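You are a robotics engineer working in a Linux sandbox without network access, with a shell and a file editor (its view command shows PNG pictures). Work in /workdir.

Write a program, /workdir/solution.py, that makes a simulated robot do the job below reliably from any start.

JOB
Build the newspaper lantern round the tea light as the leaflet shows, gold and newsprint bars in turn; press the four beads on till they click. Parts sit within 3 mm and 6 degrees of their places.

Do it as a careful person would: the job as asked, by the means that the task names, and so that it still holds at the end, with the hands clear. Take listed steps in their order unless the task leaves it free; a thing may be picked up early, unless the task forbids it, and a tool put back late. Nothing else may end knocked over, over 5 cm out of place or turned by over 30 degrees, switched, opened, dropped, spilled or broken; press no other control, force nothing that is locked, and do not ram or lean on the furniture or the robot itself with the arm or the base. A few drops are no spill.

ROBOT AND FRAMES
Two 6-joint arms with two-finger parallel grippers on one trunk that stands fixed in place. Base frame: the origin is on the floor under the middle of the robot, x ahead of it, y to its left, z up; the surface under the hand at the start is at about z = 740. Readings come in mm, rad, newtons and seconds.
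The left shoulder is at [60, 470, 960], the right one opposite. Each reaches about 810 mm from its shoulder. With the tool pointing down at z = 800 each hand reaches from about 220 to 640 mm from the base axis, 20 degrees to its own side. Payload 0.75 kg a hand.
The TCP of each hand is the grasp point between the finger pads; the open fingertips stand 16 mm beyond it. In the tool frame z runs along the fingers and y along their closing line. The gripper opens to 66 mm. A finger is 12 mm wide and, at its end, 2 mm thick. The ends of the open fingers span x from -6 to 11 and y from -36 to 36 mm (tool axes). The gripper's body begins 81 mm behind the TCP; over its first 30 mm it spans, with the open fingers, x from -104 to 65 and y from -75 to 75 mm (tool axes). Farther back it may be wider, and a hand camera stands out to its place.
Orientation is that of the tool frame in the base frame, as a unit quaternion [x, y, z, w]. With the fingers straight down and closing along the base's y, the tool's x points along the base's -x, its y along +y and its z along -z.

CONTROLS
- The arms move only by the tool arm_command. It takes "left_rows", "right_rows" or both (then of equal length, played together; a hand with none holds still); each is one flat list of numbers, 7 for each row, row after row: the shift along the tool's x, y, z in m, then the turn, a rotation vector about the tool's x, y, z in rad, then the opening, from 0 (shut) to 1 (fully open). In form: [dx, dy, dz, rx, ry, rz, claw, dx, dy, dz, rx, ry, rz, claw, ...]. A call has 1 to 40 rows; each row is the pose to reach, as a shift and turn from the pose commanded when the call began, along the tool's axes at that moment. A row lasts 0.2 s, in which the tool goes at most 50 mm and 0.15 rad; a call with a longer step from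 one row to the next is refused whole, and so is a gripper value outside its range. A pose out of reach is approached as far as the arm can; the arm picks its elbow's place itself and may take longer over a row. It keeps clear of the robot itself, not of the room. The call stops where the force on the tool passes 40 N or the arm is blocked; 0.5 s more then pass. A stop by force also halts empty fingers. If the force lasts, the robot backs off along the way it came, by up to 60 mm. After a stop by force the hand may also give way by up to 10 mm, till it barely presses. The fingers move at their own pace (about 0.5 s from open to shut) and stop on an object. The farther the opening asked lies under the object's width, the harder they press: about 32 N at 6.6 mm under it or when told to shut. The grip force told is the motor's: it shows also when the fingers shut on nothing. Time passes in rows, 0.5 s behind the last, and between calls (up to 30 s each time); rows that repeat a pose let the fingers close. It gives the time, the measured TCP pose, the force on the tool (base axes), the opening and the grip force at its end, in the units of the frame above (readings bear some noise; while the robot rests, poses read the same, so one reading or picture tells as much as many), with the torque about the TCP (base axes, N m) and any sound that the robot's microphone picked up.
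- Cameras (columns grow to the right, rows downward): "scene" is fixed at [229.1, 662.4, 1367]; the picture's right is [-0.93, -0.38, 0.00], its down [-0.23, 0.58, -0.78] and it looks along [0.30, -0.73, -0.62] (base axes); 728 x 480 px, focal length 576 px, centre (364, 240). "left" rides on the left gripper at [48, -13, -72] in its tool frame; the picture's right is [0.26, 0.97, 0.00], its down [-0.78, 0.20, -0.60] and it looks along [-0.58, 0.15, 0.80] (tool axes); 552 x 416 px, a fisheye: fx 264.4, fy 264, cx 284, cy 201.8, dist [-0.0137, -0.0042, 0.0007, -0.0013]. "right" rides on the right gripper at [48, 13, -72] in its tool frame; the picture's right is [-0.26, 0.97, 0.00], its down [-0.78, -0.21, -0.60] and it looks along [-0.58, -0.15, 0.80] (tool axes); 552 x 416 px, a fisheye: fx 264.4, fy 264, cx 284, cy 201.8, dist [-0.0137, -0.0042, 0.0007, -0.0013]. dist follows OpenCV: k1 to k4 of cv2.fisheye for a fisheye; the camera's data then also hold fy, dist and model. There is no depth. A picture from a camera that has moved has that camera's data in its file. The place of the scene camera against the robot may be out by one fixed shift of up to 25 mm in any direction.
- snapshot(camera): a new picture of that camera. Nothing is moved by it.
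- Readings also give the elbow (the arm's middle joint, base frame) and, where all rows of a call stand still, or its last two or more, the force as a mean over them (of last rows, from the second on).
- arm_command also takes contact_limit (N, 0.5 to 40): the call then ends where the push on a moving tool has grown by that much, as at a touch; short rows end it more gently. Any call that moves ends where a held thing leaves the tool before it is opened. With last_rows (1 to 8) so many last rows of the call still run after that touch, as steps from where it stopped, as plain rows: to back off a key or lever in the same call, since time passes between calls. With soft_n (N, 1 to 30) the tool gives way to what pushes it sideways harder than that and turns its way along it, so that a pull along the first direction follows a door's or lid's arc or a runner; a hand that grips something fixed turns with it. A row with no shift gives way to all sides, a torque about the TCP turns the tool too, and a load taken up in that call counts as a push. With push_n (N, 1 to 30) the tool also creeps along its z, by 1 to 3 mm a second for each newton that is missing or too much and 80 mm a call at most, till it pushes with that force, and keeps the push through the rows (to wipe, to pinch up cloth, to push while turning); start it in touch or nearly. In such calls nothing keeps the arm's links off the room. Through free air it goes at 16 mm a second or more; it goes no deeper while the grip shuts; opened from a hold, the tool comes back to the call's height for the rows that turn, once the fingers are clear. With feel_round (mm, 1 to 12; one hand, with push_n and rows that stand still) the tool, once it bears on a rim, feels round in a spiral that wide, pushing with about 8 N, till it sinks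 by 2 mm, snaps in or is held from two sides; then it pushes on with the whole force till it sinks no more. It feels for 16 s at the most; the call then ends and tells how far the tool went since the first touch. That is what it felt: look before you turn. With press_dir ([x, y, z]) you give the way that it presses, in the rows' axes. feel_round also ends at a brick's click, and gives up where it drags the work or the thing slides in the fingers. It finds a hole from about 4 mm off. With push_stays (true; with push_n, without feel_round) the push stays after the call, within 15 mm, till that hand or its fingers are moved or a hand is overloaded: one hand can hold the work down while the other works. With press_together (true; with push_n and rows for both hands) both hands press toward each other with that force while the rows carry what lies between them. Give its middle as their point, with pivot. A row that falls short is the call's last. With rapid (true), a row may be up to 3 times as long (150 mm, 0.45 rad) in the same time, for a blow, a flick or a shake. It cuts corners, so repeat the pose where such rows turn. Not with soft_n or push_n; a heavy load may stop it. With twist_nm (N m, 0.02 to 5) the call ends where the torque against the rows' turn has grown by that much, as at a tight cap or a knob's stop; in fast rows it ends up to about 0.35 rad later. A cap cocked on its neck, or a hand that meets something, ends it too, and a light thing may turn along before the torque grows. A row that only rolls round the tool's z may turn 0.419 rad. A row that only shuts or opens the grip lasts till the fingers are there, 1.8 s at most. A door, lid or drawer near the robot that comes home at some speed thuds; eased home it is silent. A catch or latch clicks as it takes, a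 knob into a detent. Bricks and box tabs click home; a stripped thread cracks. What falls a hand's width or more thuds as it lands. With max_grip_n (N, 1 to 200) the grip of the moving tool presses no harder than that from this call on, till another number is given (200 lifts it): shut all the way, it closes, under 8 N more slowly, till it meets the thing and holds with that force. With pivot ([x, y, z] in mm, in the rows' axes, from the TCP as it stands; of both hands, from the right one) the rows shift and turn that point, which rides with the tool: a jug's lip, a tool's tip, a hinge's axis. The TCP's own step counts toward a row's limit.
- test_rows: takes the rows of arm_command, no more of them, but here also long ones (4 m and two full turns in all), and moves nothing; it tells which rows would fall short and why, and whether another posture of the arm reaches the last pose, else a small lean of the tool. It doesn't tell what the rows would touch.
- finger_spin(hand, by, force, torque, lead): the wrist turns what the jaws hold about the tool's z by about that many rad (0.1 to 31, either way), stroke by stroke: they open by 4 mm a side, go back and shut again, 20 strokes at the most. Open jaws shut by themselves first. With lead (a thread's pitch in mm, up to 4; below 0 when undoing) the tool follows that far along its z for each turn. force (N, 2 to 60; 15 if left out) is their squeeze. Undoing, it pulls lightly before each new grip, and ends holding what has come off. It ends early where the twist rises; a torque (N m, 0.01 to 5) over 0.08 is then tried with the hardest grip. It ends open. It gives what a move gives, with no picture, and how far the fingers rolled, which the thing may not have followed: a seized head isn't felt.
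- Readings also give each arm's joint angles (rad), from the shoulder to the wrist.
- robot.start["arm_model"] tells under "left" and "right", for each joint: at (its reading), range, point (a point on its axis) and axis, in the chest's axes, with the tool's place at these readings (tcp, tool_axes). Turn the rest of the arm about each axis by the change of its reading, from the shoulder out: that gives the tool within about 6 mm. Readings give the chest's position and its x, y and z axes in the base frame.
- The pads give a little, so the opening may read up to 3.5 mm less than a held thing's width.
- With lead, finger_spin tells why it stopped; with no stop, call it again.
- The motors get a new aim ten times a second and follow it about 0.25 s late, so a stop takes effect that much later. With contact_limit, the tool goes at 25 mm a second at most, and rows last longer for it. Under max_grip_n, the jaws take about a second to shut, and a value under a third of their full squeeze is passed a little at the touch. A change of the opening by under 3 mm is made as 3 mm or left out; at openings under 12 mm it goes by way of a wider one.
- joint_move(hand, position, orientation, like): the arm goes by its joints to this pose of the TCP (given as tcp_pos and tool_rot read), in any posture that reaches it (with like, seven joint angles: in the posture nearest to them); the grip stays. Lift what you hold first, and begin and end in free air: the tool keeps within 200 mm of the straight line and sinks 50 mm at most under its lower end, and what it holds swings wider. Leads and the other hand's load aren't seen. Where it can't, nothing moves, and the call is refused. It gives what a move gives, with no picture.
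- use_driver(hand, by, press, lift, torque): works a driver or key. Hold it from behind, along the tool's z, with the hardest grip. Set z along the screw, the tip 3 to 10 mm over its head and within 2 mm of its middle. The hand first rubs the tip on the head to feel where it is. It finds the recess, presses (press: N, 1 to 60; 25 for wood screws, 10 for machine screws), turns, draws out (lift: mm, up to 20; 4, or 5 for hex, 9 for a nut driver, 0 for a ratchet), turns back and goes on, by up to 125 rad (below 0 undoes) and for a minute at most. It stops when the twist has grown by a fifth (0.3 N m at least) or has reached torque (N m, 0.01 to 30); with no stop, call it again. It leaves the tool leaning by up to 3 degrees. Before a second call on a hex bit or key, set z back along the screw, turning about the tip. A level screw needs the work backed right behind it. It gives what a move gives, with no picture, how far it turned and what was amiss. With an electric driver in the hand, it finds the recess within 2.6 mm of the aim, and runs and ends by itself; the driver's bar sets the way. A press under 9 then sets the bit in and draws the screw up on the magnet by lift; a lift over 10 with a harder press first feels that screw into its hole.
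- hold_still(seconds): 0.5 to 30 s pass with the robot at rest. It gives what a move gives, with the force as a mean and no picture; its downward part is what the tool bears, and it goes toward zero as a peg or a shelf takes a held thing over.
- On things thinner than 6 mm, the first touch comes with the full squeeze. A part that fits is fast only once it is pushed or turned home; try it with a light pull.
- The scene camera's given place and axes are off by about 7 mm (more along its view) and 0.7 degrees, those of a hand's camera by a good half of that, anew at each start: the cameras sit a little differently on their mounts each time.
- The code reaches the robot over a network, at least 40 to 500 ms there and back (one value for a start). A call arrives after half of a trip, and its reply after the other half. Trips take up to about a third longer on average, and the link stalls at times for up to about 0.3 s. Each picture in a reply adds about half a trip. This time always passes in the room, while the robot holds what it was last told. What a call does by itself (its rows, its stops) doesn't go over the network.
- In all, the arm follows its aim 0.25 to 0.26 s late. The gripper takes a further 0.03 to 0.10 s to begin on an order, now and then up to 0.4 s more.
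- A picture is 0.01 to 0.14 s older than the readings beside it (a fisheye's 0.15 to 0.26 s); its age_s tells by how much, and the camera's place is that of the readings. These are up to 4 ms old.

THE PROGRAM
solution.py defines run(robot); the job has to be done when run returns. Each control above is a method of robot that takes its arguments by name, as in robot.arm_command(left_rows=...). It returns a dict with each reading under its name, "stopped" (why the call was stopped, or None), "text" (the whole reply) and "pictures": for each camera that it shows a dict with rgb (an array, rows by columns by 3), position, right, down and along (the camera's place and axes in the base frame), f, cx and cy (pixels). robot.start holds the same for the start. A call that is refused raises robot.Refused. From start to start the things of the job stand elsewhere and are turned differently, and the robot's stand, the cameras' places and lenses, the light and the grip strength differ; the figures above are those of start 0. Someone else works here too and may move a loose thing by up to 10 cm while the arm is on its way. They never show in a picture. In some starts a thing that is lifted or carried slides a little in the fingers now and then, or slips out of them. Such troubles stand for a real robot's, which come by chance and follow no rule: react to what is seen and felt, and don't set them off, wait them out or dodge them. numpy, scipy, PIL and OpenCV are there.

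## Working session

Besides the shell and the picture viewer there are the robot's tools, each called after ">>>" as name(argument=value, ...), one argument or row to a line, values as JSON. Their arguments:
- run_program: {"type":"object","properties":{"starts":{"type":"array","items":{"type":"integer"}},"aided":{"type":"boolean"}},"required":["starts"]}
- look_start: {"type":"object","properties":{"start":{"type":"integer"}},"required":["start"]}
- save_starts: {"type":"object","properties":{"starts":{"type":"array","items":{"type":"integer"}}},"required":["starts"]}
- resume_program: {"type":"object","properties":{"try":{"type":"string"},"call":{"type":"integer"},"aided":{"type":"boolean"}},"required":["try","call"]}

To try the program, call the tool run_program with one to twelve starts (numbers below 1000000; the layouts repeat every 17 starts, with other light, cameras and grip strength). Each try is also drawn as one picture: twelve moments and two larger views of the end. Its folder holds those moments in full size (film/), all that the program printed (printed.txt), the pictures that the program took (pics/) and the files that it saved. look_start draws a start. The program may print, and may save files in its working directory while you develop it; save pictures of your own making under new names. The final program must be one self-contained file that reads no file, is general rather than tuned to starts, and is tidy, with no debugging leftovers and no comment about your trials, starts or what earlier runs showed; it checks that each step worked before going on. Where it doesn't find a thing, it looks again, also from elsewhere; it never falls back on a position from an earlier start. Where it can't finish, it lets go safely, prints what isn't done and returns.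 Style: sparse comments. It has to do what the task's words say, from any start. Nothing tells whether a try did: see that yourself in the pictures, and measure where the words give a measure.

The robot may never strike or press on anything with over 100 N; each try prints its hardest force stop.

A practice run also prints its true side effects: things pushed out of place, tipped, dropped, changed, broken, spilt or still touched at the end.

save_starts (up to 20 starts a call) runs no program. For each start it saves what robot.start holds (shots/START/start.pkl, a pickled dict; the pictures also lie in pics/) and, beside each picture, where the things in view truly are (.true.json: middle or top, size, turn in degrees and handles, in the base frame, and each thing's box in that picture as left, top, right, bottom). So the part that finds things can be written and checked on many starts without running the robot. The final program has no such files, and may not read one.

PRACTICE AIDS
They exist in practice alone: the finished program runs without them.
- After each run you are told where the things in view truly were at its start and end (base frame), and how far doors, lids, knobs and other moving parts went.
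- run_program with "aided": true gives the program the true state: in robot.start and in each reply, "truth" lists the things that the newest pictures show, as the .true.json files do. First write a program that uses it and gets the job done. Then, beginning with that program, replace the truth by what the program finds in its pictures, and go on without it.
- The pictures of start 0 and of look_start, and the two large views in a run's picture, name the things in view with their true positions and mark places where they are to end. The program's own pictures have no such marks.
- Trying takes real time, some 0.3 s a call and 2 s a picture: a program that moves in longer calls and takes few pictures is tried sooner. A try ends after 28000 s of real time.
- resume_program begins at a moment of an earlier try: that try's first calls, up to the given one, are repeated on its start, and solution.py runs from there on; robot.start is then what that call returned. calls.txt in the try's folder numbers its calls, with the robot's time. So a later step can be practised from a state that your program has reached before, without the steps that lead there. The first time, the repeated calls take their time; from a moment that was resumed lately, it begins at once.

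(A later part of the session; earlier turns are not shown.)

View /workdir/v/m.png

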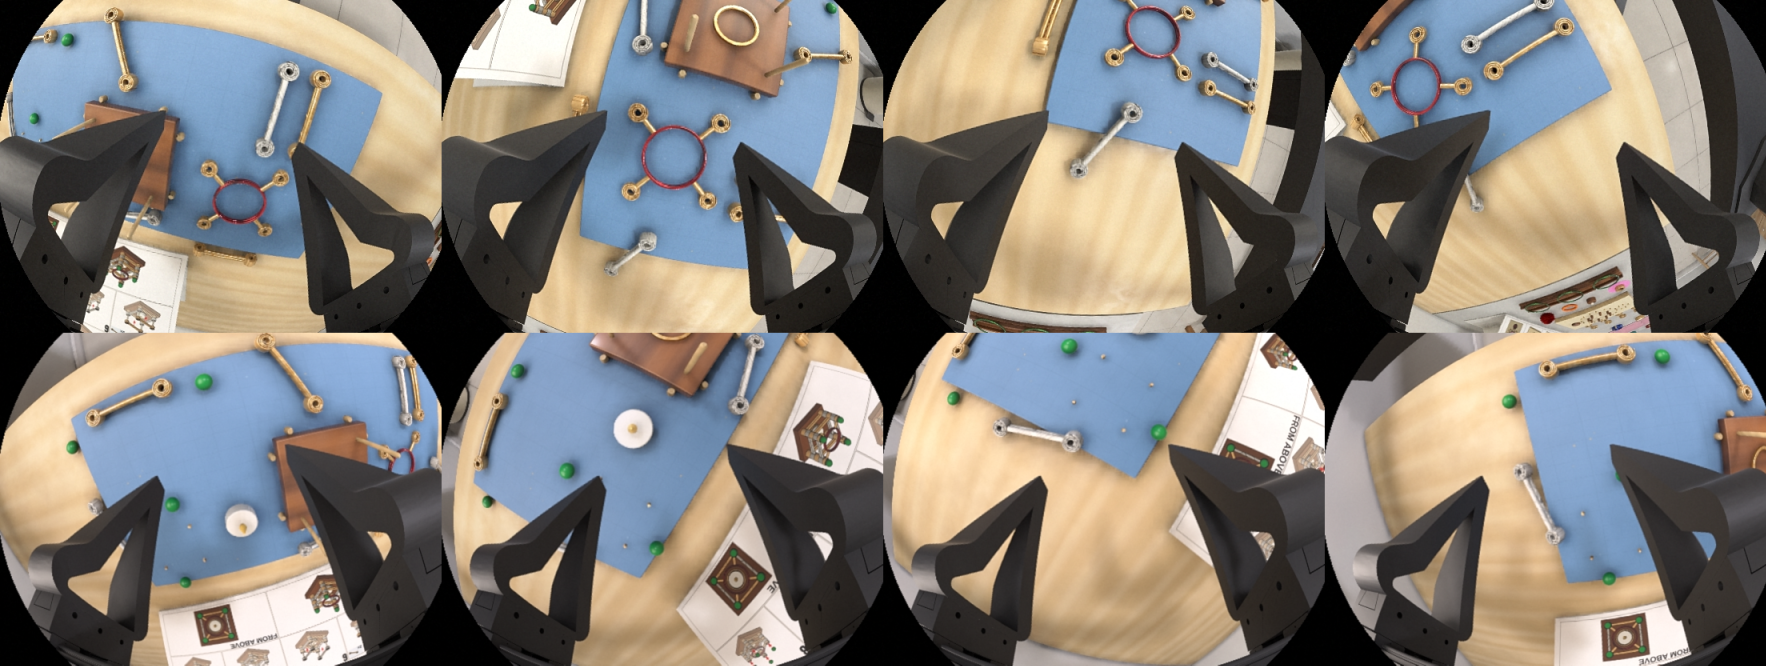

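```bash
cd /workdir; ls; wc -l src/*.py; cat build.py; cat solution.py
```

```text
__pycache__
aided.py
build.py
dev.py
err.pkl
kin.py
lib.py
mont.py
pics
runs
shots
show.py
solution.py
src
start0
t1.py
t10.py
t11.py
t12.py
t13.py
t14.py
t2.py
t3.py
t4.py
t5.py
t6.py
t7.py
t8.py
t9.py
tm.py
tm2.py
v
x_b2.py
x_bars.py
x_beads.py
xp.py
   89 src/a_base.py
  127 src/b_solids.py
   37 src/c_models.py
  138 src/d_view.py
  201 src/e_arm.py
   77 src/f_room.py
   82 src/g_kinds.py
  169 src/i_cell.py
   72 src/j_find.py
  153 src/k_job.py
 1145 total
import glob
src=''.join(open(f).read() for f in sorted(glob.glob('/workdir/src/*.py')))
open('/workdir/lib.py','w').write(src)
import sys; sys.path.insert(0,'/workdir')
from aided import *
def run(robot):
    b=Aided(robot); b.keep=True
    try:
        b.begin(); b.parts=[]; b.survey()
    finally: b.save(); pickle.dump((b.S,robot.start['truth']),open('truth.pkl','wb'))
```

```bash
cd /workdir; cat src/a_base.py src/b_solids.py src/c_models.py
```

```text
"""Builds the newspaper lantern: tea light, four layers of bars, crown, four beads.

The hand cameras do all the seeing: outlines of solid models are fitted to their pictures, which
tells where the parts are and how far each arm truly is from its readings. Units are mm and rad.
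"""
import cv2
import numpy as np
from scipy.ndimage import gaussian_filter1d
from scipy.spatial import ConvexHull, cKDTree
from scipy.spatial.distance import cdist
from scipy.spatial.transform import Rotation

TAU = 2 * np.pi
UP = np.array([0.0, 0.0, 1.0])
log = print  # DEV


# ---------------------------------------------------------------- rigid motions

def rot(vector):
    return Rotation.from_rotvec(vector).as_matrix()


def rotvec(matrix):
    return Rotation.from_matrix(matrix[:3, :3]).as_rotvec()


def rx(a):
    c, s = np.cos(a), np.sin(a)
    return np.array([[1, 0, 0], [0, c, -s], [0, s, c]])


def ry(a):
    c, s = np.cos(a), np.sin(a)
    return np.array([[c, 0, s], [0, 1, 0], [-s, 0, c]])


def rz(a):
    c, s = np.cos(a), np.sin(a)
    return np.array([[c, -s, 0], [s, c, 0], [0, 0, 1]])


def pose(turn=None, place=(0, 0, 0)):
    m = np.eye(4)
    if turn is not None:
        m[:3, :3] = turn
    m[:3, 3] = place
    return m


def shift(x=0.0, y=0.0, z=0.0):
    return pose(None, (x, y, z))


def inv(m):
    return pose(m[:3, :3].T, -m[:3, :3].T @ m[:3, 3])


def carry(m, points):
    return np.asarray(points, float) @ m[:3, :3].T + m[:3, 3]


def twist(m):
    return np.r_[m[:3, 3], rotvec(m)]


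def untwist(t):
    return pose(rot(t[3:]), t[:3])


def unit(v):
    v = np.asarray(v, float)
    return v / np.maximum(np.linalg.norm(v, axis=-1, keepdims=True), 1e-12)


def swing(a, b):
    """The least turn that takes direction a to direction b."""
    axis = np.cross(a, b)
    if np.linalg.norm(axis) < 1e-9:
        axis = np.cross(a, np.roll(a, 1) + [0.3, 0, 0])
    return rot(unit(axis) * np.arccos(np.clip(np.dot(unit(a), unit(b)), -1, 1)))


def yaw_of(m):
    return np.arctan2(m[1, 0], m[0, 0])


def wrap(angle, period=TAU):
    return (angle + period / 2) % period - period / 2


# ---------------------------------------------------------------- solids

class Cylinder:
    def __init__(self, start, end, radius, stuff, rims=True):
        start, end = np.array(start, float), np.array(end, float)
        self.centre, self.axis = (start + end) / 2, unit(end - start)
        self.half, self.radius = np.linalg.norm(end - start) / 2, radius
        self.stuff, self.rims = stuff, rims
        self.bound = np.hypot(self.half, radius)

    def hit(self, origin, rays):
        o = origin - self.centre
        oz, dz = o @ self.axis, rays @ self.axis
        dz = np.where(np.abs(dz) < 1e-9, 1e-9, dz)
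        a = np.maximum(1 - dz * dz, 1e-12)
        b = rays @ o - oz * dz
        disc = b * b - a * (o @ o - oz * oz - self.radius ** 2)
        root = np.sqrt(np.maximum(disc, 0))
        t0, t1 = (-self.half - oz) / dz, (self.half - oz) / dz
        near = np.maximum((-b - root) / a, np.minimum(t0, t1))
        far = np.minimum((-b + root) / a, np.maximum(t0, t1))
        return np.where((disc > 0) & (near < far) & (near > 0), near, np.inf)

    def outline(self, eye, step):
        o = eye - self.centre
        height = o @ self.axis
        flat = o - height * self.axis
        away = np.linalg.norm(flat)
        e1 = unit(flat) if away > 1e-6 else swing(UP, self.axis)[:, 0]
        e2 = np.cross(self.axis, e1)
        cos = min(self.radius / max(away, 1e-6), 1.0)
        points, tangents = [np.zeros((0, 3))], [np.zeros((0, 3))]
        if cos < 1:
            count = max(1, int(2 * self.half * away / (o @ o) / step))
            along = ((np.arange(count) + 0.5) / count * 2 - 1)[:, None] * self.half * self.axis
            for sign in (-1, 1):
                points.append(along + self.radius * (cos * e1 + sign * np.sqrt(1 - cos * cos) * e2))
                tangents.append(np.tile(self.axis, (count, 1)))
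        if self.rims:
            count = max(8, int(TAU * self.radius / np.linalg.norm(o) / step))
            angles = (np.arange(count)[:, None] + 0.5) * TAU / count
            for sign in (-1, 1):
                a = angles[(np.cos(angles[:, 0]) > cos) != (sign * height > self.half)]
                points.append(self.radius * (np.cos(a) * e1 + np.sin(a) * e2) + sign * self.half * self.axis)
                tangents.append(np.cos(a) * e2 - np.sin(a) * e1)
        return np.vstack(points) + self.centre, np.vstack(tangents)


class Ball:
    def __init__(self, centre, radius, stuff):
        self.centre, self.bound, self.stuff = np.array(centre, float), radius, stuff

    def hit(self, origin, rays):
        o = origin - self.centre
        b = rays @ o
        disc = b * b - o @ o + self.bound ** 2
        near = -b - np.sqrt(np.maximum(disc, 0))
        return np.where((disc > 0) & (near > 0), near, np.inf)

    def outline(self, eye, step):
        e1, e2, toward = swing(UP, eye - self.centre).T
        sin = min(self.bound / np.linalg.norm(eye - self.centre), 0.99)
        count = max(12, int(TAU * sin / step))
        a = np.arange(count)[:, None] * TAU / count
        rim = np.sqrt(1 - sin * sin) * (np.cos(a) * e1 + np.sin(a) * e2) + sin * toward
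        return self.centre + self.bound * rim, np.cos(a) * e2 - np.sin(a) * e1


class Hull:
    def __init__(self, corners, stuff):
        corners = np.array(corners, float)
        hull = ConvexHull(corners)
        self.corners, self.centre, self.stuff, self.planes = corners, corners.mean(0), stuff, hull.equations
        self.bound = np.linalg.norm(corners - self.centre, axis=1).max()
        self.edges = [(i, j, corners[np.delete(face, k)])
                      for i, face in enumerate(hull.simplices)
                      for k, j in enumerate(hull.neighbors[i]) if i < j]

    def hit(self, origin, rays):
        slope = rays @ self.planes[:, :3].T
        slope = np.where(np.abs(slope) < 1e-9, 1e-9, slope)
        t = -(self.planes[:, :3] @ origin + self.planes[:, 3]) / slope
        near, far = np.where(slope < 0, t, -np.inf).max(1), np.where(slope > 0, t, np.inf).min(1)
        return np.where((near < far) & (near > 0), near, np.inf)

    def outline(self, eye, step):
        front = self.planes[:, :3] @ eye + self.planes[:, 3] > 0
        points, tangents = [np.zeros((0, 3))], [np.zeros((0, 3))]
        for i, j, (a, b) in self.edges:
            if front[i] != front[j]:
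                share = np.linspace(0, 1, 33)
                rays = unit(a + share[:, None] * (b - a) - eye)
                swept = np.r_[0, np.cumsum(np.linalg.norm(np.diff(rays, axis=0), axis=1))]
                count = int(swept[-1] / step)
                share = np.interp((np.arange(count) + 0.5) / max(count, 1) * swept[-1], swept, share)
                points.append(a + share[:, None] * (b - a))
                tangents.append(np.tile(unit(b - a), (count, 1)))
        return np.vstack(points), np.vstack(tangents)


def box(xs, ys, zs, stuff):
    return Hull([(x, y, z) for x in xs for y in ys for z in zs], stuff)


def hoop(radius, thickness, z, stuff, count=20):
    a = np.arange(count + 1) * TAU / count
    p = np.c_[radius * np.cos(a), radius * np.sin(a), np.full(count + 1, z)]
    return [Cylinder(p[i], p[i + 1], thickness / 2, stuff, rims=False) for i in range(count)]


def cast(bodies, origin, rays):
    """Depth, stuff and body index of what each ray meets first. A body is (solids, pose)."""
    depth = np.full(len(rays), np.inf)
    stuff, which = np.full(len(rays), UNKNOWN), np.full(len(rays), -1)
    for index, (solids, place) in enumerate(bodies):
        o, d = carry(inv(place), origin), rays @ place[:3, :3]
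        for solid in solids:
            to = solid.centre - o
            near = np.flatnonzero(to @ to - np.maximum(d @ to, 0) ** 2 < solid.bound ** 2)
            if len(near):
                t = solid.hit(o, d[near])
                first = t < depth[near]
                near = near[first]
                depth[near], stuff[near], which[near] = t[first], solid.stuff, index
    return depth, stuff, which


# ---------------------------------------------------------------- the things

BLUE, TABLE, BROWN, DOWEL, GOLD, NEWS, RED, GREEN, WHITE, BLACK, UNKNOWN = range(11)
# Looks of each stuff against the blue board: log(R/G), log(B/G), log(G).
LOOKS = np.array([(0, 0, 0), (0.36, -0.44, 0.27), (0.59, -0.5, -0.37), (0.4, -0.48, -0.04),
                  (0.41, -0.52, -0.15), (0.25, -0.23, 0.06), (0.8, -0.04, -0.7), (-0.58, -0.68, -0.2),
                  (0.23, -0.22, 0.37), (0.28, -0.24, -1.12), (0.33, -0.38, 0.2)])

BOARD_THICK = 12.0
FOOT_HALF, FOOT_TOP = 60.0, 18.0
SPAN, POST_RADIUS, POST_TOP = 42.0, 2.5, 91.0
EYE_RADIUS, BAR_HEIGHT, BAR_WIDTH = 10.0, 14.0, 7.0
POSTS = np.array([(x, y) for x in (-SPAN, SPAN) for y in (-SPAN, SPAN)])

# The site frame lies on the board's top under the middle of the foot, x along the board's short side.
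TABLE_TOP = [box((-400, 500), (-700, 700), (-40, -BOARD_THICK), TABLE)]
BOARD = [box((-160, 120), (-280, 280), (-0.5, 0), BLUE)]
FOOT = ([box((-FOOT_HALF, FOOT_HALF), (-FOOT_HALF, FOOT_HALF), (0, FOOT_TOP), BROWN)]
        + [Cylinder((x, y, FOOT_TOP), (x, y, POST_TOP - POST_RADIUS), POST_RADIUS, DOWEL, rims=False) for x, y in POSTS]
        + [Ball((x, y, POST_TOP - POST_RADIUS), POST_RADIUS, DOWEL) for x, y in POSTS]
        + hoop(23, 4.5, FOOT_TOP + 2, GOLD))
PEGS = [Cylinder((*p, 0), (*p, 10), 3.3, DOWEL) for a in (-64, 64) for b in (-35, 35) for p in ((a, b), (b, a))]


def finger(side, sections):
    return Hull([(x, side * y, z) for z, xs, ys in sections for x in xs for y in ys], BLACK)


FINGER_END = [(16, (-0.4, 9.4), (0, 0.8)), (-30, (-16.4, 19.1), (4.3, 20.1))]
FINGER_ROOT = [(-30.5, (-17, 18), (4.4, 20)), (-46, (-22, 30), (5, 24)), (-56, (-24, 32), (5, 24)), (-80, (-20, 22), (5, 24))]
FINGERS = {side: [finger(side, FINGER_END), finger(side, FINGER_ROOT)] for side in (-1, 1)}


def finger_bodies(tool, width):
    return [(FINGERS[side], tool @ shift(y=side * width / 2)) for side in (-1, 1)]
```

```bash
cd /workdir; cat src/d_view.py src/e_arm.py
```

```text
# ---------------------------------------------------------------- pictures

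class View:
    """A fisheye picture with the camera's pose in the site frame."""

    def __init__(self, picture, camera):
        self.camera = camera
        self.focal = np.array([picture['f'], picture.get('fy', picture['f'])], float)
        self.centre = np.array([picture['cx'], picture['cy']], float)
        self.dist = np.array(picture['dist'], float)
        self.rgb = np.asarray(picture['rgb'], np.float32)
        logs = np.log(cv2.GaussianBlur(self.rgb, (0, 0), 0.6) + 4)
        self.looks = np.dstack([logs[..., 0] - logs[..., 1], logs[..., 2] - logs[..., 1], logs[..., 1]])
        lit = self.looks[::3, ::3][self.looks[::3, ::3, 2] > 4.2]
        blueness = lit[:, 1] - lit[:, 0]
        self.blue = np.median(lit[blueness > np.percentile(blueness, 97) - 0.12], 0)
        red, blue, level = (self.blue + LOOKS).T
        self.colours = np.exp(level[:, None] + np.c_[red, 0 * red, blue])

    def pixels(self, rays):
        d = rays @ self.camera[:3, :3]
        r = np.maximum(np.hypot(d[..., 0], d[..., 1]), 1e-9)
        angle = np.arctan2(r, d[..., 2])
        bent = angle * np.polyval(np.r_[self.dist[::-1], 1], np.minimum(angle, 1.4) ** 2)
        return self.centre + self.focal * d[..., :2] * (bent / r)[..., None]

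    def project(self, points):
        return self.pixels(np.asarray(points, float) - self.camera[:3, 3])

    def shows(self, pixels, margin=2):
        size = np.array(self.rgb.shape[1::-1])
        return (np.all((pixels > margin) & (pixels < size - 1 - margin), -1)
                & (np.linalg.norm(pixels - self.centre, axis=-1) < 0.98 * self.focal[0] - margin))

    @staticmethod
    def sample(image, pixels):
        grid = np.ascontiguousarray(pixels, np.float32)
        return cv2.remap(image, grid, None, cv2.INTER_LINEAR, borderMode=cv2.BORDER_REPLICATE)


class Edges:
    """The outline points of a body that a view should show, and how well each offset across them fits."""

    CHROMA = np.array([1.0, 1.0, 0.35])
    STEP = 0.5

    def __init__(self, view, solids, place, others, reach, spacing=4.0):
        eye, focal = view.camera[:3, 3], view.focal[0]
        local = carry(inv(place), eye)
        points, outs, inner = [], [], []
        for solid in solids:
            p, tangent = solid.outline(local, spacing / focal)
            out = unit(np.cross(p - local, tangent))
            points.append(p)
            outs.append(out * np.sign(np.sum(out * (p - solid.centre), 1))[:, None])
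            inner.append(np.full(len(p), solid.stuff))
        points, outs, inner = carry(place, np.vstack(points)), np.vstack(outs) @ place[:3, :3].T, np.hstack(inner)
        keep = view.shows(view.project(points), 4)
        points, outs, inner = points[keep], outs[keep], inner[keep]
        far, rays = np.linalg.norm(points - eye, axis=1), unit(points - eye)
        sides = np.cross(rays, outs)
        probes = [(1, 0), (3, 0), (-1.5, 0), (1.5, 2.5), (1.5, -2.5)]
        probes = unit(np.vstack([rays + (a * outs + b * sides) / focal for a, b in probes]))
        depth, stuff, which = (a.reshape(5, -1) for a in cast([(solids, place)] + others, eye, probes))
        outer = stuff[0]
        contrast = (LOOKS[outer] - LOOKS[inner]) * self.CHROMA
        keep = (np.all((depth[[0, 1, 3, 4]] > far - 1) | (stuff[[0, 1, 3, 4]] == TABLE), 0) & (stuff[1] == outer)
                & (which[2] == 0) & (stuff[2] == inner) & (np.linalg.norm(contrast, axis=1) > 0.13))
        self.points, self.outs, self.inner, self.outer = points[keep], outs[keep], inner[keep], outer[keep]
        self.scale, contrast = focal / far[keep], contrast[keep]
        self.offsets = np.arange(-reach - 4, reach + 4.1, self.STEP)
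        self.score = np.zeros((keep.sum(), len(self.offsets)))
        if not keep.any():
            return
        lines = rays[keep, None] + outs[keep, None] * self.offsets[:, None] / focal
        grids = [view.pixels(lines + k * sides[keep, None] / focal) for k in (-1.3, 0, 1.3)]
        looks = sum(view.sample(view.looks, grid) for grid in grids) / 3 * self.CHROMA
        size = np.linalg.norm(contrast, axis=1)[:, None]
        slope = gaussian_filter1d(np.einsum('nsc,nc->ns', looks, contrast), 2, 1, order=1) / size ** 2
        self.score = np.clip(slope * 7.5, 0, 1.3) * view.shows(grids[1])
        # For the exact place, a mix of the channels that is blind to the shading of the inner stuff.
        inside, outside = view.colours[self.inner], view.colours[self.outer]
        blind = outside - unit(inside) * np.sum(outside * unit(inside), 1)[:, None]
        distinct = np.linalg.norm(blind, axis=1) > 0.07 * np.linalg.norm(outside, axis=1)
        mix = np.where((distinct & (self.inner != BLACK))[:, None], blind, outside - inside)
        profile = np.einsum('nsc,nc->ns', sum(view.sample(view.rgb, grid) for grid in grids), mix)
        self.sharp = np.maximum(gaussian_filter1d(profile, 2, 1, order=1), 0)
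        self.trust = np.minimum(size[:, 0] / 0.45, 1) ** 2

    def peaks(self, expected, width):
        """The best edge near each expected offset, and its strength."""
        rows = np.arange(len(self.score))
        top = np.zeros_like(self.score)
        top[:, 1:-1] = self.score[:, 1:-1] * ((self.score[:, 1:-1] >= self.score[:, :-2])
                                              & (self.score[:, 1:-1] >= self.score[:, 2:]))
        k = np.argmax(np.minimum(top, 0.8) * np.exp(-0.5 * ((self.offsets - expected[:, None]) / (2 * width)) ** 2), 1)
        strength = np.minimum(top[rows, k], 0.8) / 0.8
        near = np.exp(-0.5 * ((np.arange(len(self.offsets)) - k[:, None]) / 4.0) ** 2)
        k = np.clip(np.argmax(self.sharp * near * (self.score > 0.1), 1), 1, len(self.offsets) - 2)
        a, b, c = (self.sharp[rows, k + i] for i in (-1, 0, 1))
        fine = np.clip((a - c) / np.minimum(2 * (a - 2 * b + c), -1e-6), -1, 1)
        return self.offsets[k] + self.STEP * fine, strength


class Fit:
    """A body's pose fitted to views. Its spread holds for shifts and turns of a frame (hinge) fixed in the body."""

    def __init__(self, sights, guess, spread, reaches=(10, 4), prior=None, hinge=np.eye(4)):
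        prior = guess if prior is None else prior
        self.spread = np.diag(np.square(spread)) if np.ndim(spread) == 1 else spread
        stiffness = np.linalg.inv(self.spread)
        self.place, self.cover, self.count = guess, 0.0, 0
        for reach in reaches:
            self.edges = [Edges(view, solids, self.place, others, reach) for view, solids, others in sights]
            edges = [e for e in self.edges if len(e.points)]
            if not edges:
                self.cover, self.count = 0.0, 0
                return
            back = inv(self.place @ hinge)
            points = carry(back, np.vstack([e.points for e in edges]))
            outs = np.vstack([e.outs for e in edges]) @ back[:3, :3].T
            slopes = np.c_[outs, np.cross(points, outs)] * np.hstack([e.scale for e in edges])[:, None]
            trust = np.hstack([e.trust for e in edges])
            cuts = np.cumsum([len(e.points) for e in edges])[:-1]
            pull, move = twist(back @ prior @ hinge), np.zeros(6)
            for width in np.geomspace(reach * 0.6, max(0.7, reach / 8), 7):
                expected = slopes @ move
                found, strength = np.hstack([e.peaks(x, width) for e, x in zip(edges, np.split(expected, cuts))])
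                weight = trust * strength ** 2 / (1 + ((found - expected) / width) ** 2) ** 2 / (1 + width ** 2)
                normal = slopes.T @ (slopes * weight[:, None]) + stiffness
                move = np.linalg.solve(normal, slopes.T @ (weight * found) + stiffness @ pull)
            self.place = self.place @ hinge @ untwist(move) @ inv(hinge)
            self.misses = found - slopes @ move
            self.good = (np.abs(self.misses) < 1.5) & (strength > 0.4)
            self.count, self.spread = int(self.good.sum()), np.linalg.inv(normal)
            self.cover = float(trust @ self.good / trust.sum())


# ---------------------------------------------------------------- arms

UPPER_ARM, ELBOW_BEND, FOREARM, HAND = 305.85, 0.196, 300.0, 199.7
LOWEST = np.array([-2.9, -1.7, 0.55, -2.9, 0.3, -2.9])
HIGHEST = np.array([2.9, 1.15, 2.9, 2.9, 2.1, 2.9])
DOWN = ry(np.pi)
GAPE = 66.0
# How far the command must lead each joint against friction and sag: when it falls and when it rises.
LEADS = np.array([[-2.5, -54, -13, -2, -3, -2], [2.5, -6, -1, 2, 3, 2]]) / 1000


def forward(side, q):
    """The tool's pose in the base frame. side is 1 for the left arm and -1 for the right."""
    turret = rz(-side * q[0])
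    forearm = turret @ ry(q[1] + q[2])
    tool = forearm @ rz(-side * q[3]) @ ry(q[4]) @ rz(-side * q[5])
    wrist = (60, side * 470, 960) + UPPER_ARM * turret @ ry(q[1] + ELBOW_BEND)[:, 2] + FOREARM * forearm[:, 2]
    return pose(tool, wrist + HAND * tool[:, 2])


def backward(side, tools):
    """Joint angles for one pose or many, elbow up; a pose out of reach gives a straight elbow."""
    x, y, z = np.moveaxis(tools[..., :3, 3] - HAND * tools[..., :3, 2] - (60, side * 470, 960), -1, 0)
    heading, out = np.arctan2(y, x), np.hypot(x, y)
    bend = np.arccos(np.clip((out ** 2 + z ** 2 - UPPER_ARM ** 2 - FOREARM ** 2) / (2 * UPPER_ARM * FOREARM), -1, 1))
    lean = np.arctan2(out, z) - np.arctan2(FOREARM * np.sin(bend), UPPER_ARM + FOREARM * np.cos(bend))
    ch, sh, c, s = (a[..., None] for a in (np.cos(heading), np.sin(heading), np.cos(lean + bend), np.sin(lean + bend)))
    ahead = ch * tools[..., 0, :3] + sh * tools[..., 1, :3]
    across = ch * tools[..., 1, :3] - sh * tools[..., 0, :3]
    under, along = c * ahead - s * tools[..., 2, :3], s * ahead + c * tools[..., 2, :3]
    return np.stack([-side * heading, lean - ELBOW_BEND, bend + ELBOW_BEND,
                     -side * np.arctan2(across[..., 2], under[..., 2]), np.arccos(np.clip(along[..., 2], -1, 1)),
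                     -side * np.arctan2(along[..., 1], -along[..., 0])], -1)


def slopes_of(function, values):
    """How a pose changes, in its own frame, with each of the values it depends on."""
    back = inv(function(values))
    return np.array([twist(back @ function(values + step)) for step in np.eye(len(values)) * 1e-5]).T / 1e-5


def between(a, b, share):
    return pose(a[:3, :3] @ rot(share * rotvec(inv(a) @ b)), a[:3, 3] + share * (b[:3, 3] - a[:3, 3]))


class Gauge:
    """Kalman filter for an arm's errors: its stand, joint zeros, tool, and a rest that fades as the arm moves."""

    REST = np.square([1.0, 1.0, 1.0, 0.005, 0.005, 0.005])

    def __init__(self, side, site):
        self.side, self.site, self.anchor = side, site, np.zeros(6)
        self.errors = np.zeros(24)
        self.spread = np.diag(np.r_[np.square([25, 25, 8, 0.01, 0.01, 0.1, 0.02, 0.02, 0.03, 0.05, 0.05, 0.05,
                                               1.5, 1.5, 1.5, 0.008, 0.008, 0.008]), self.REST])

    def fade(self, q):
        return np.exp(-np.linalg.norm((q - self.anchor) * [2, 2, 2, 1, 1, 0.7]))

    def tool(self, q, errors=None):
        """The true tool pose in the site frame at these joint readings."""
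        e = self.errors if errors is None else errors
        return (untwist(e[:6]) @ inv(self.site) @ forward(self.side, q + e[6:12])
                @ untwist(e[12:18] + self.fade(q) * e[18:]))

    def joints(self, tools, rest=0.0):
        e = self.errors
        return backward(self.side, self.site @ inv(untwist(e[:6])) @ tools @ inv(untwist(e[12:18] + rest * e[18:]))) - e[6:12]

    def exact_joints(self, tool):
        return self.joints(tool, self.fade(self.joints(tool)))

    def doubt(self, q):
        """Moves the filter to these readings and gives the spread of the tool's pose there."""
        keep = np.r_[np.ones(18), np.full(6, self.fade(q))]
        self.errors, self.anchor = self.errors * keep, q
        self.spread = self.spread * np.outer(keep, keep) + np.diag(np.r_[np.zeros(18), self.REST * (1.03 - keep[-1] ** 2)])
        slopes = slopes_of(lambda e: self.tool(q, e), self.errors)
        return slopes @ self.spread @ slopes.T

    def learn(self, q, tool, spread):
        """Takes in the pose and spread that a picture gave, starting from doubt(q)."""
        slopes = slopes_of(lambda e: self.tool(q, e), self.errors)
        before = slopes @ self.spread @ slopes.T
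        gain = self.spread @ slopes.T @ np.linalg.inv(before)
        for _ in range(3):
            self.errors = self.errors + gain @ twist(inv(self.tool(q)) @ tool)
        self.spread = self.spread - gain @ (before - spread) @ gain.T


class Hand:
    """An arm with its gripper and camera. Poses are true ones, in the site frame."""

    def __init__(self, robot, name):
        self.robot, self.name, self.side = robot, name, 1 if name == 'left' else -1
        self.gauge, self.opening = Gauge(self.side, pose()), GAPE
        self.read(robot.start)
        self.mount = self.told_mount = inv(forward(self.side, self.q)) @ camera_of(robot.start['pictures'][name])
        self.aim, self.trim, self.synced, self.load = self.q, np.zeros(6), False, None

    def read(self, reply):
        self.reply, self.stopped, self.width = reply, reply['stopped'], reply[self.name + '_width']
        told = pose(Rotation.from_quat(reply[self.name + '_tool_rot']).as_matrix(), reply[self.name + '_tcp_pos'])
        q = np.delete(reply[self.name + '_joint angles'], 2)
        weights = np.array([0.01, 0.01, 0.01, 1, 1, 1])
        slopes = slopes_of(lambda j: forward(self.side, j), q) * weights[:, None]
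        rest = twist(inv(forward(self.side, q)) @ told) * weights
        self.q = q + np.linalg.solve(slopes.T @ slopes + np.eye(6), slopes.T @ rest)

    @property
    def tool(self):
        return self.gauge.tool(self.q)

    def snapshot(self):
        picture = self.robot.snapshot(camera=self.name)['pictures'][self.name]
        self.q = backward(self.side, camera_of(picture) @ inv(self.told_mount))
        return picture

    def sync(self, q):
        """Goes to joint readings by an absolute move, after which the commanded pose is known."""
        goal = forward(self.side, q)
        self.read(self.robot.joint_move(hand=self.name, position=goal[:3, 3].tolist(),
                                        orientation=Rotation.from_matrix(goal[:3, :3]).as_quat().tolist(),
                                        like=np.insert(q, 2, 0).tolist()))
        self.aim, self.synced = q, not self.stopped

    def send(self, aims, **options):
        """Plays commanded joint angles as rows; False if the robot stopped on the way."""
        goals, last = [], forward(self.side, self.aim)
        for aim in aims:
            goal = forward(self.side, aim)
            step = twist(inv(last) @ goal)
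            count = int(max(np.linalg.norm(step[:3]) / 48, np.linalg.norm(step[3:]) / 0.145)) + 1
            goals += [between(last, goal, (i + 1) / count) for i in range(count)]
            last = goal
        for first in range(0, len(goals), 40):
            back, batch = inv(forward(self.side, self.aim)), goals[first:first + 40]
            rows = [np.r_[twist(back @ goal) / [1000, 1000, 1000, 1, 1, 1], self.opening / GAPE] for goal in batch]
            self.read(self.robot.arm_command(**{self.name + '_rows': np.ravel(rows).tolist()}, **options))
            self.aim = backward(self.side, batch[-1])
            if self.stopped:
                self.aim, self.synced = self.q, False
                return False
        return True

    def follow(self, path, **options):
        """Takes the joint readings along a path, leading each joint by its friction."""
        aims, last, aim = [], self.q, self.aim
        for q in path:
            moving = np.abs(q - last) > 0.001
            aim = np.where(moving, q + self.trim + np.where(q > last, LEADS[1], LEADS[0]), aim)
            last = np.where(moving, q, last)
            aims.append(aim)
        return self.send(aims, **options)

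    def straight(self, start, goal, step):
        move = twist(inv(start) @ goal)
        count = int(max(np.linalg.norm(move[:3]), 300 * np.linalg.norm(move[3:])) / step) + 1
        return [self.gauge.exact_joints(between(start, goal, (i + 1) / count)) for i in range(count)]

    def line(self, goal, step=30.0, **options):
        return self.follow(self.straight(self.tool, goal, step), **options)

    def settle(self, goal, point, within=(0.6, 0.6, 2.0), tries=4, up=UP):
        """Comes down to a pose, again and again if need be, each joint always from the same side."""
        for attempt in range(tries):
            q, above = self.gauge.exact_joints(goal), shift(*9 * up) @ goal
            away = self.gauge.exact_joints(above) - q
            away = np.where(away < 0, -1, 1) * np.maximum(np.abs(away), [0.004, 0.012, 0.01, 0.008, 0.008, 0.008])
            away[1] = -abs(away[1])
            path = self.straight(self.tool, above, 15)[:-1] + [q + away * s for s in (1, 1, 0.75, 0.5, 0.25, 0)]
            if not self.follow(path):
                return False
            miss = carry(self.tool, point) - carry(goal, point)
            log('    settle', miss)
            self.trim += self.steps_for(-np.clip(miss, -4, 4) * (0.8 if attempt == 0 else 0.5), point)
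            level = unit(goal[:3, 1] * [1, 1, 0])
            if np.all(np.abs([miss @ np.cross(level, UP), miss @ level, miss[2]]) < within):
                return True
        return False

    def slopes(self, point):
        """How a point of the tool moves, and how the tool turns, in the site's axes with each joint."""
        slopes = slopes_of(lambda q: self.gauge.tool(q) @ shift(*point), self.q)
        return np.vstack([self.tool[:3, :3] @ slopes[:3], self.tool[:3, :3] @ slopes[3:]])

    def steps_for(self, move, point):
        slopes = self.slopes(point) * np.array([1, 1, 1, 100, 100, 100])[:, None]
        return np.linalg.solve(slopes.T @ slopes + 400 * np.eye(6), slopes.T @ np.r_[move, 0, 0, 0])

    def grip(self, opening, **options):
        self.opening = float(np.clip(opening, 0, GAPE))
        rows = [0.0] * 6 + [self.opening / GAPE]
        self.read(self.robot.arm_command(**{self.name + '_rows': rows}, **options))


def camera_of(picture):
    axes = Rotation.from_matrix(np.c_[picture['right'], picture['down'], picture['along']]).as_matrix()
    return pose(axes, picture['position'])
```

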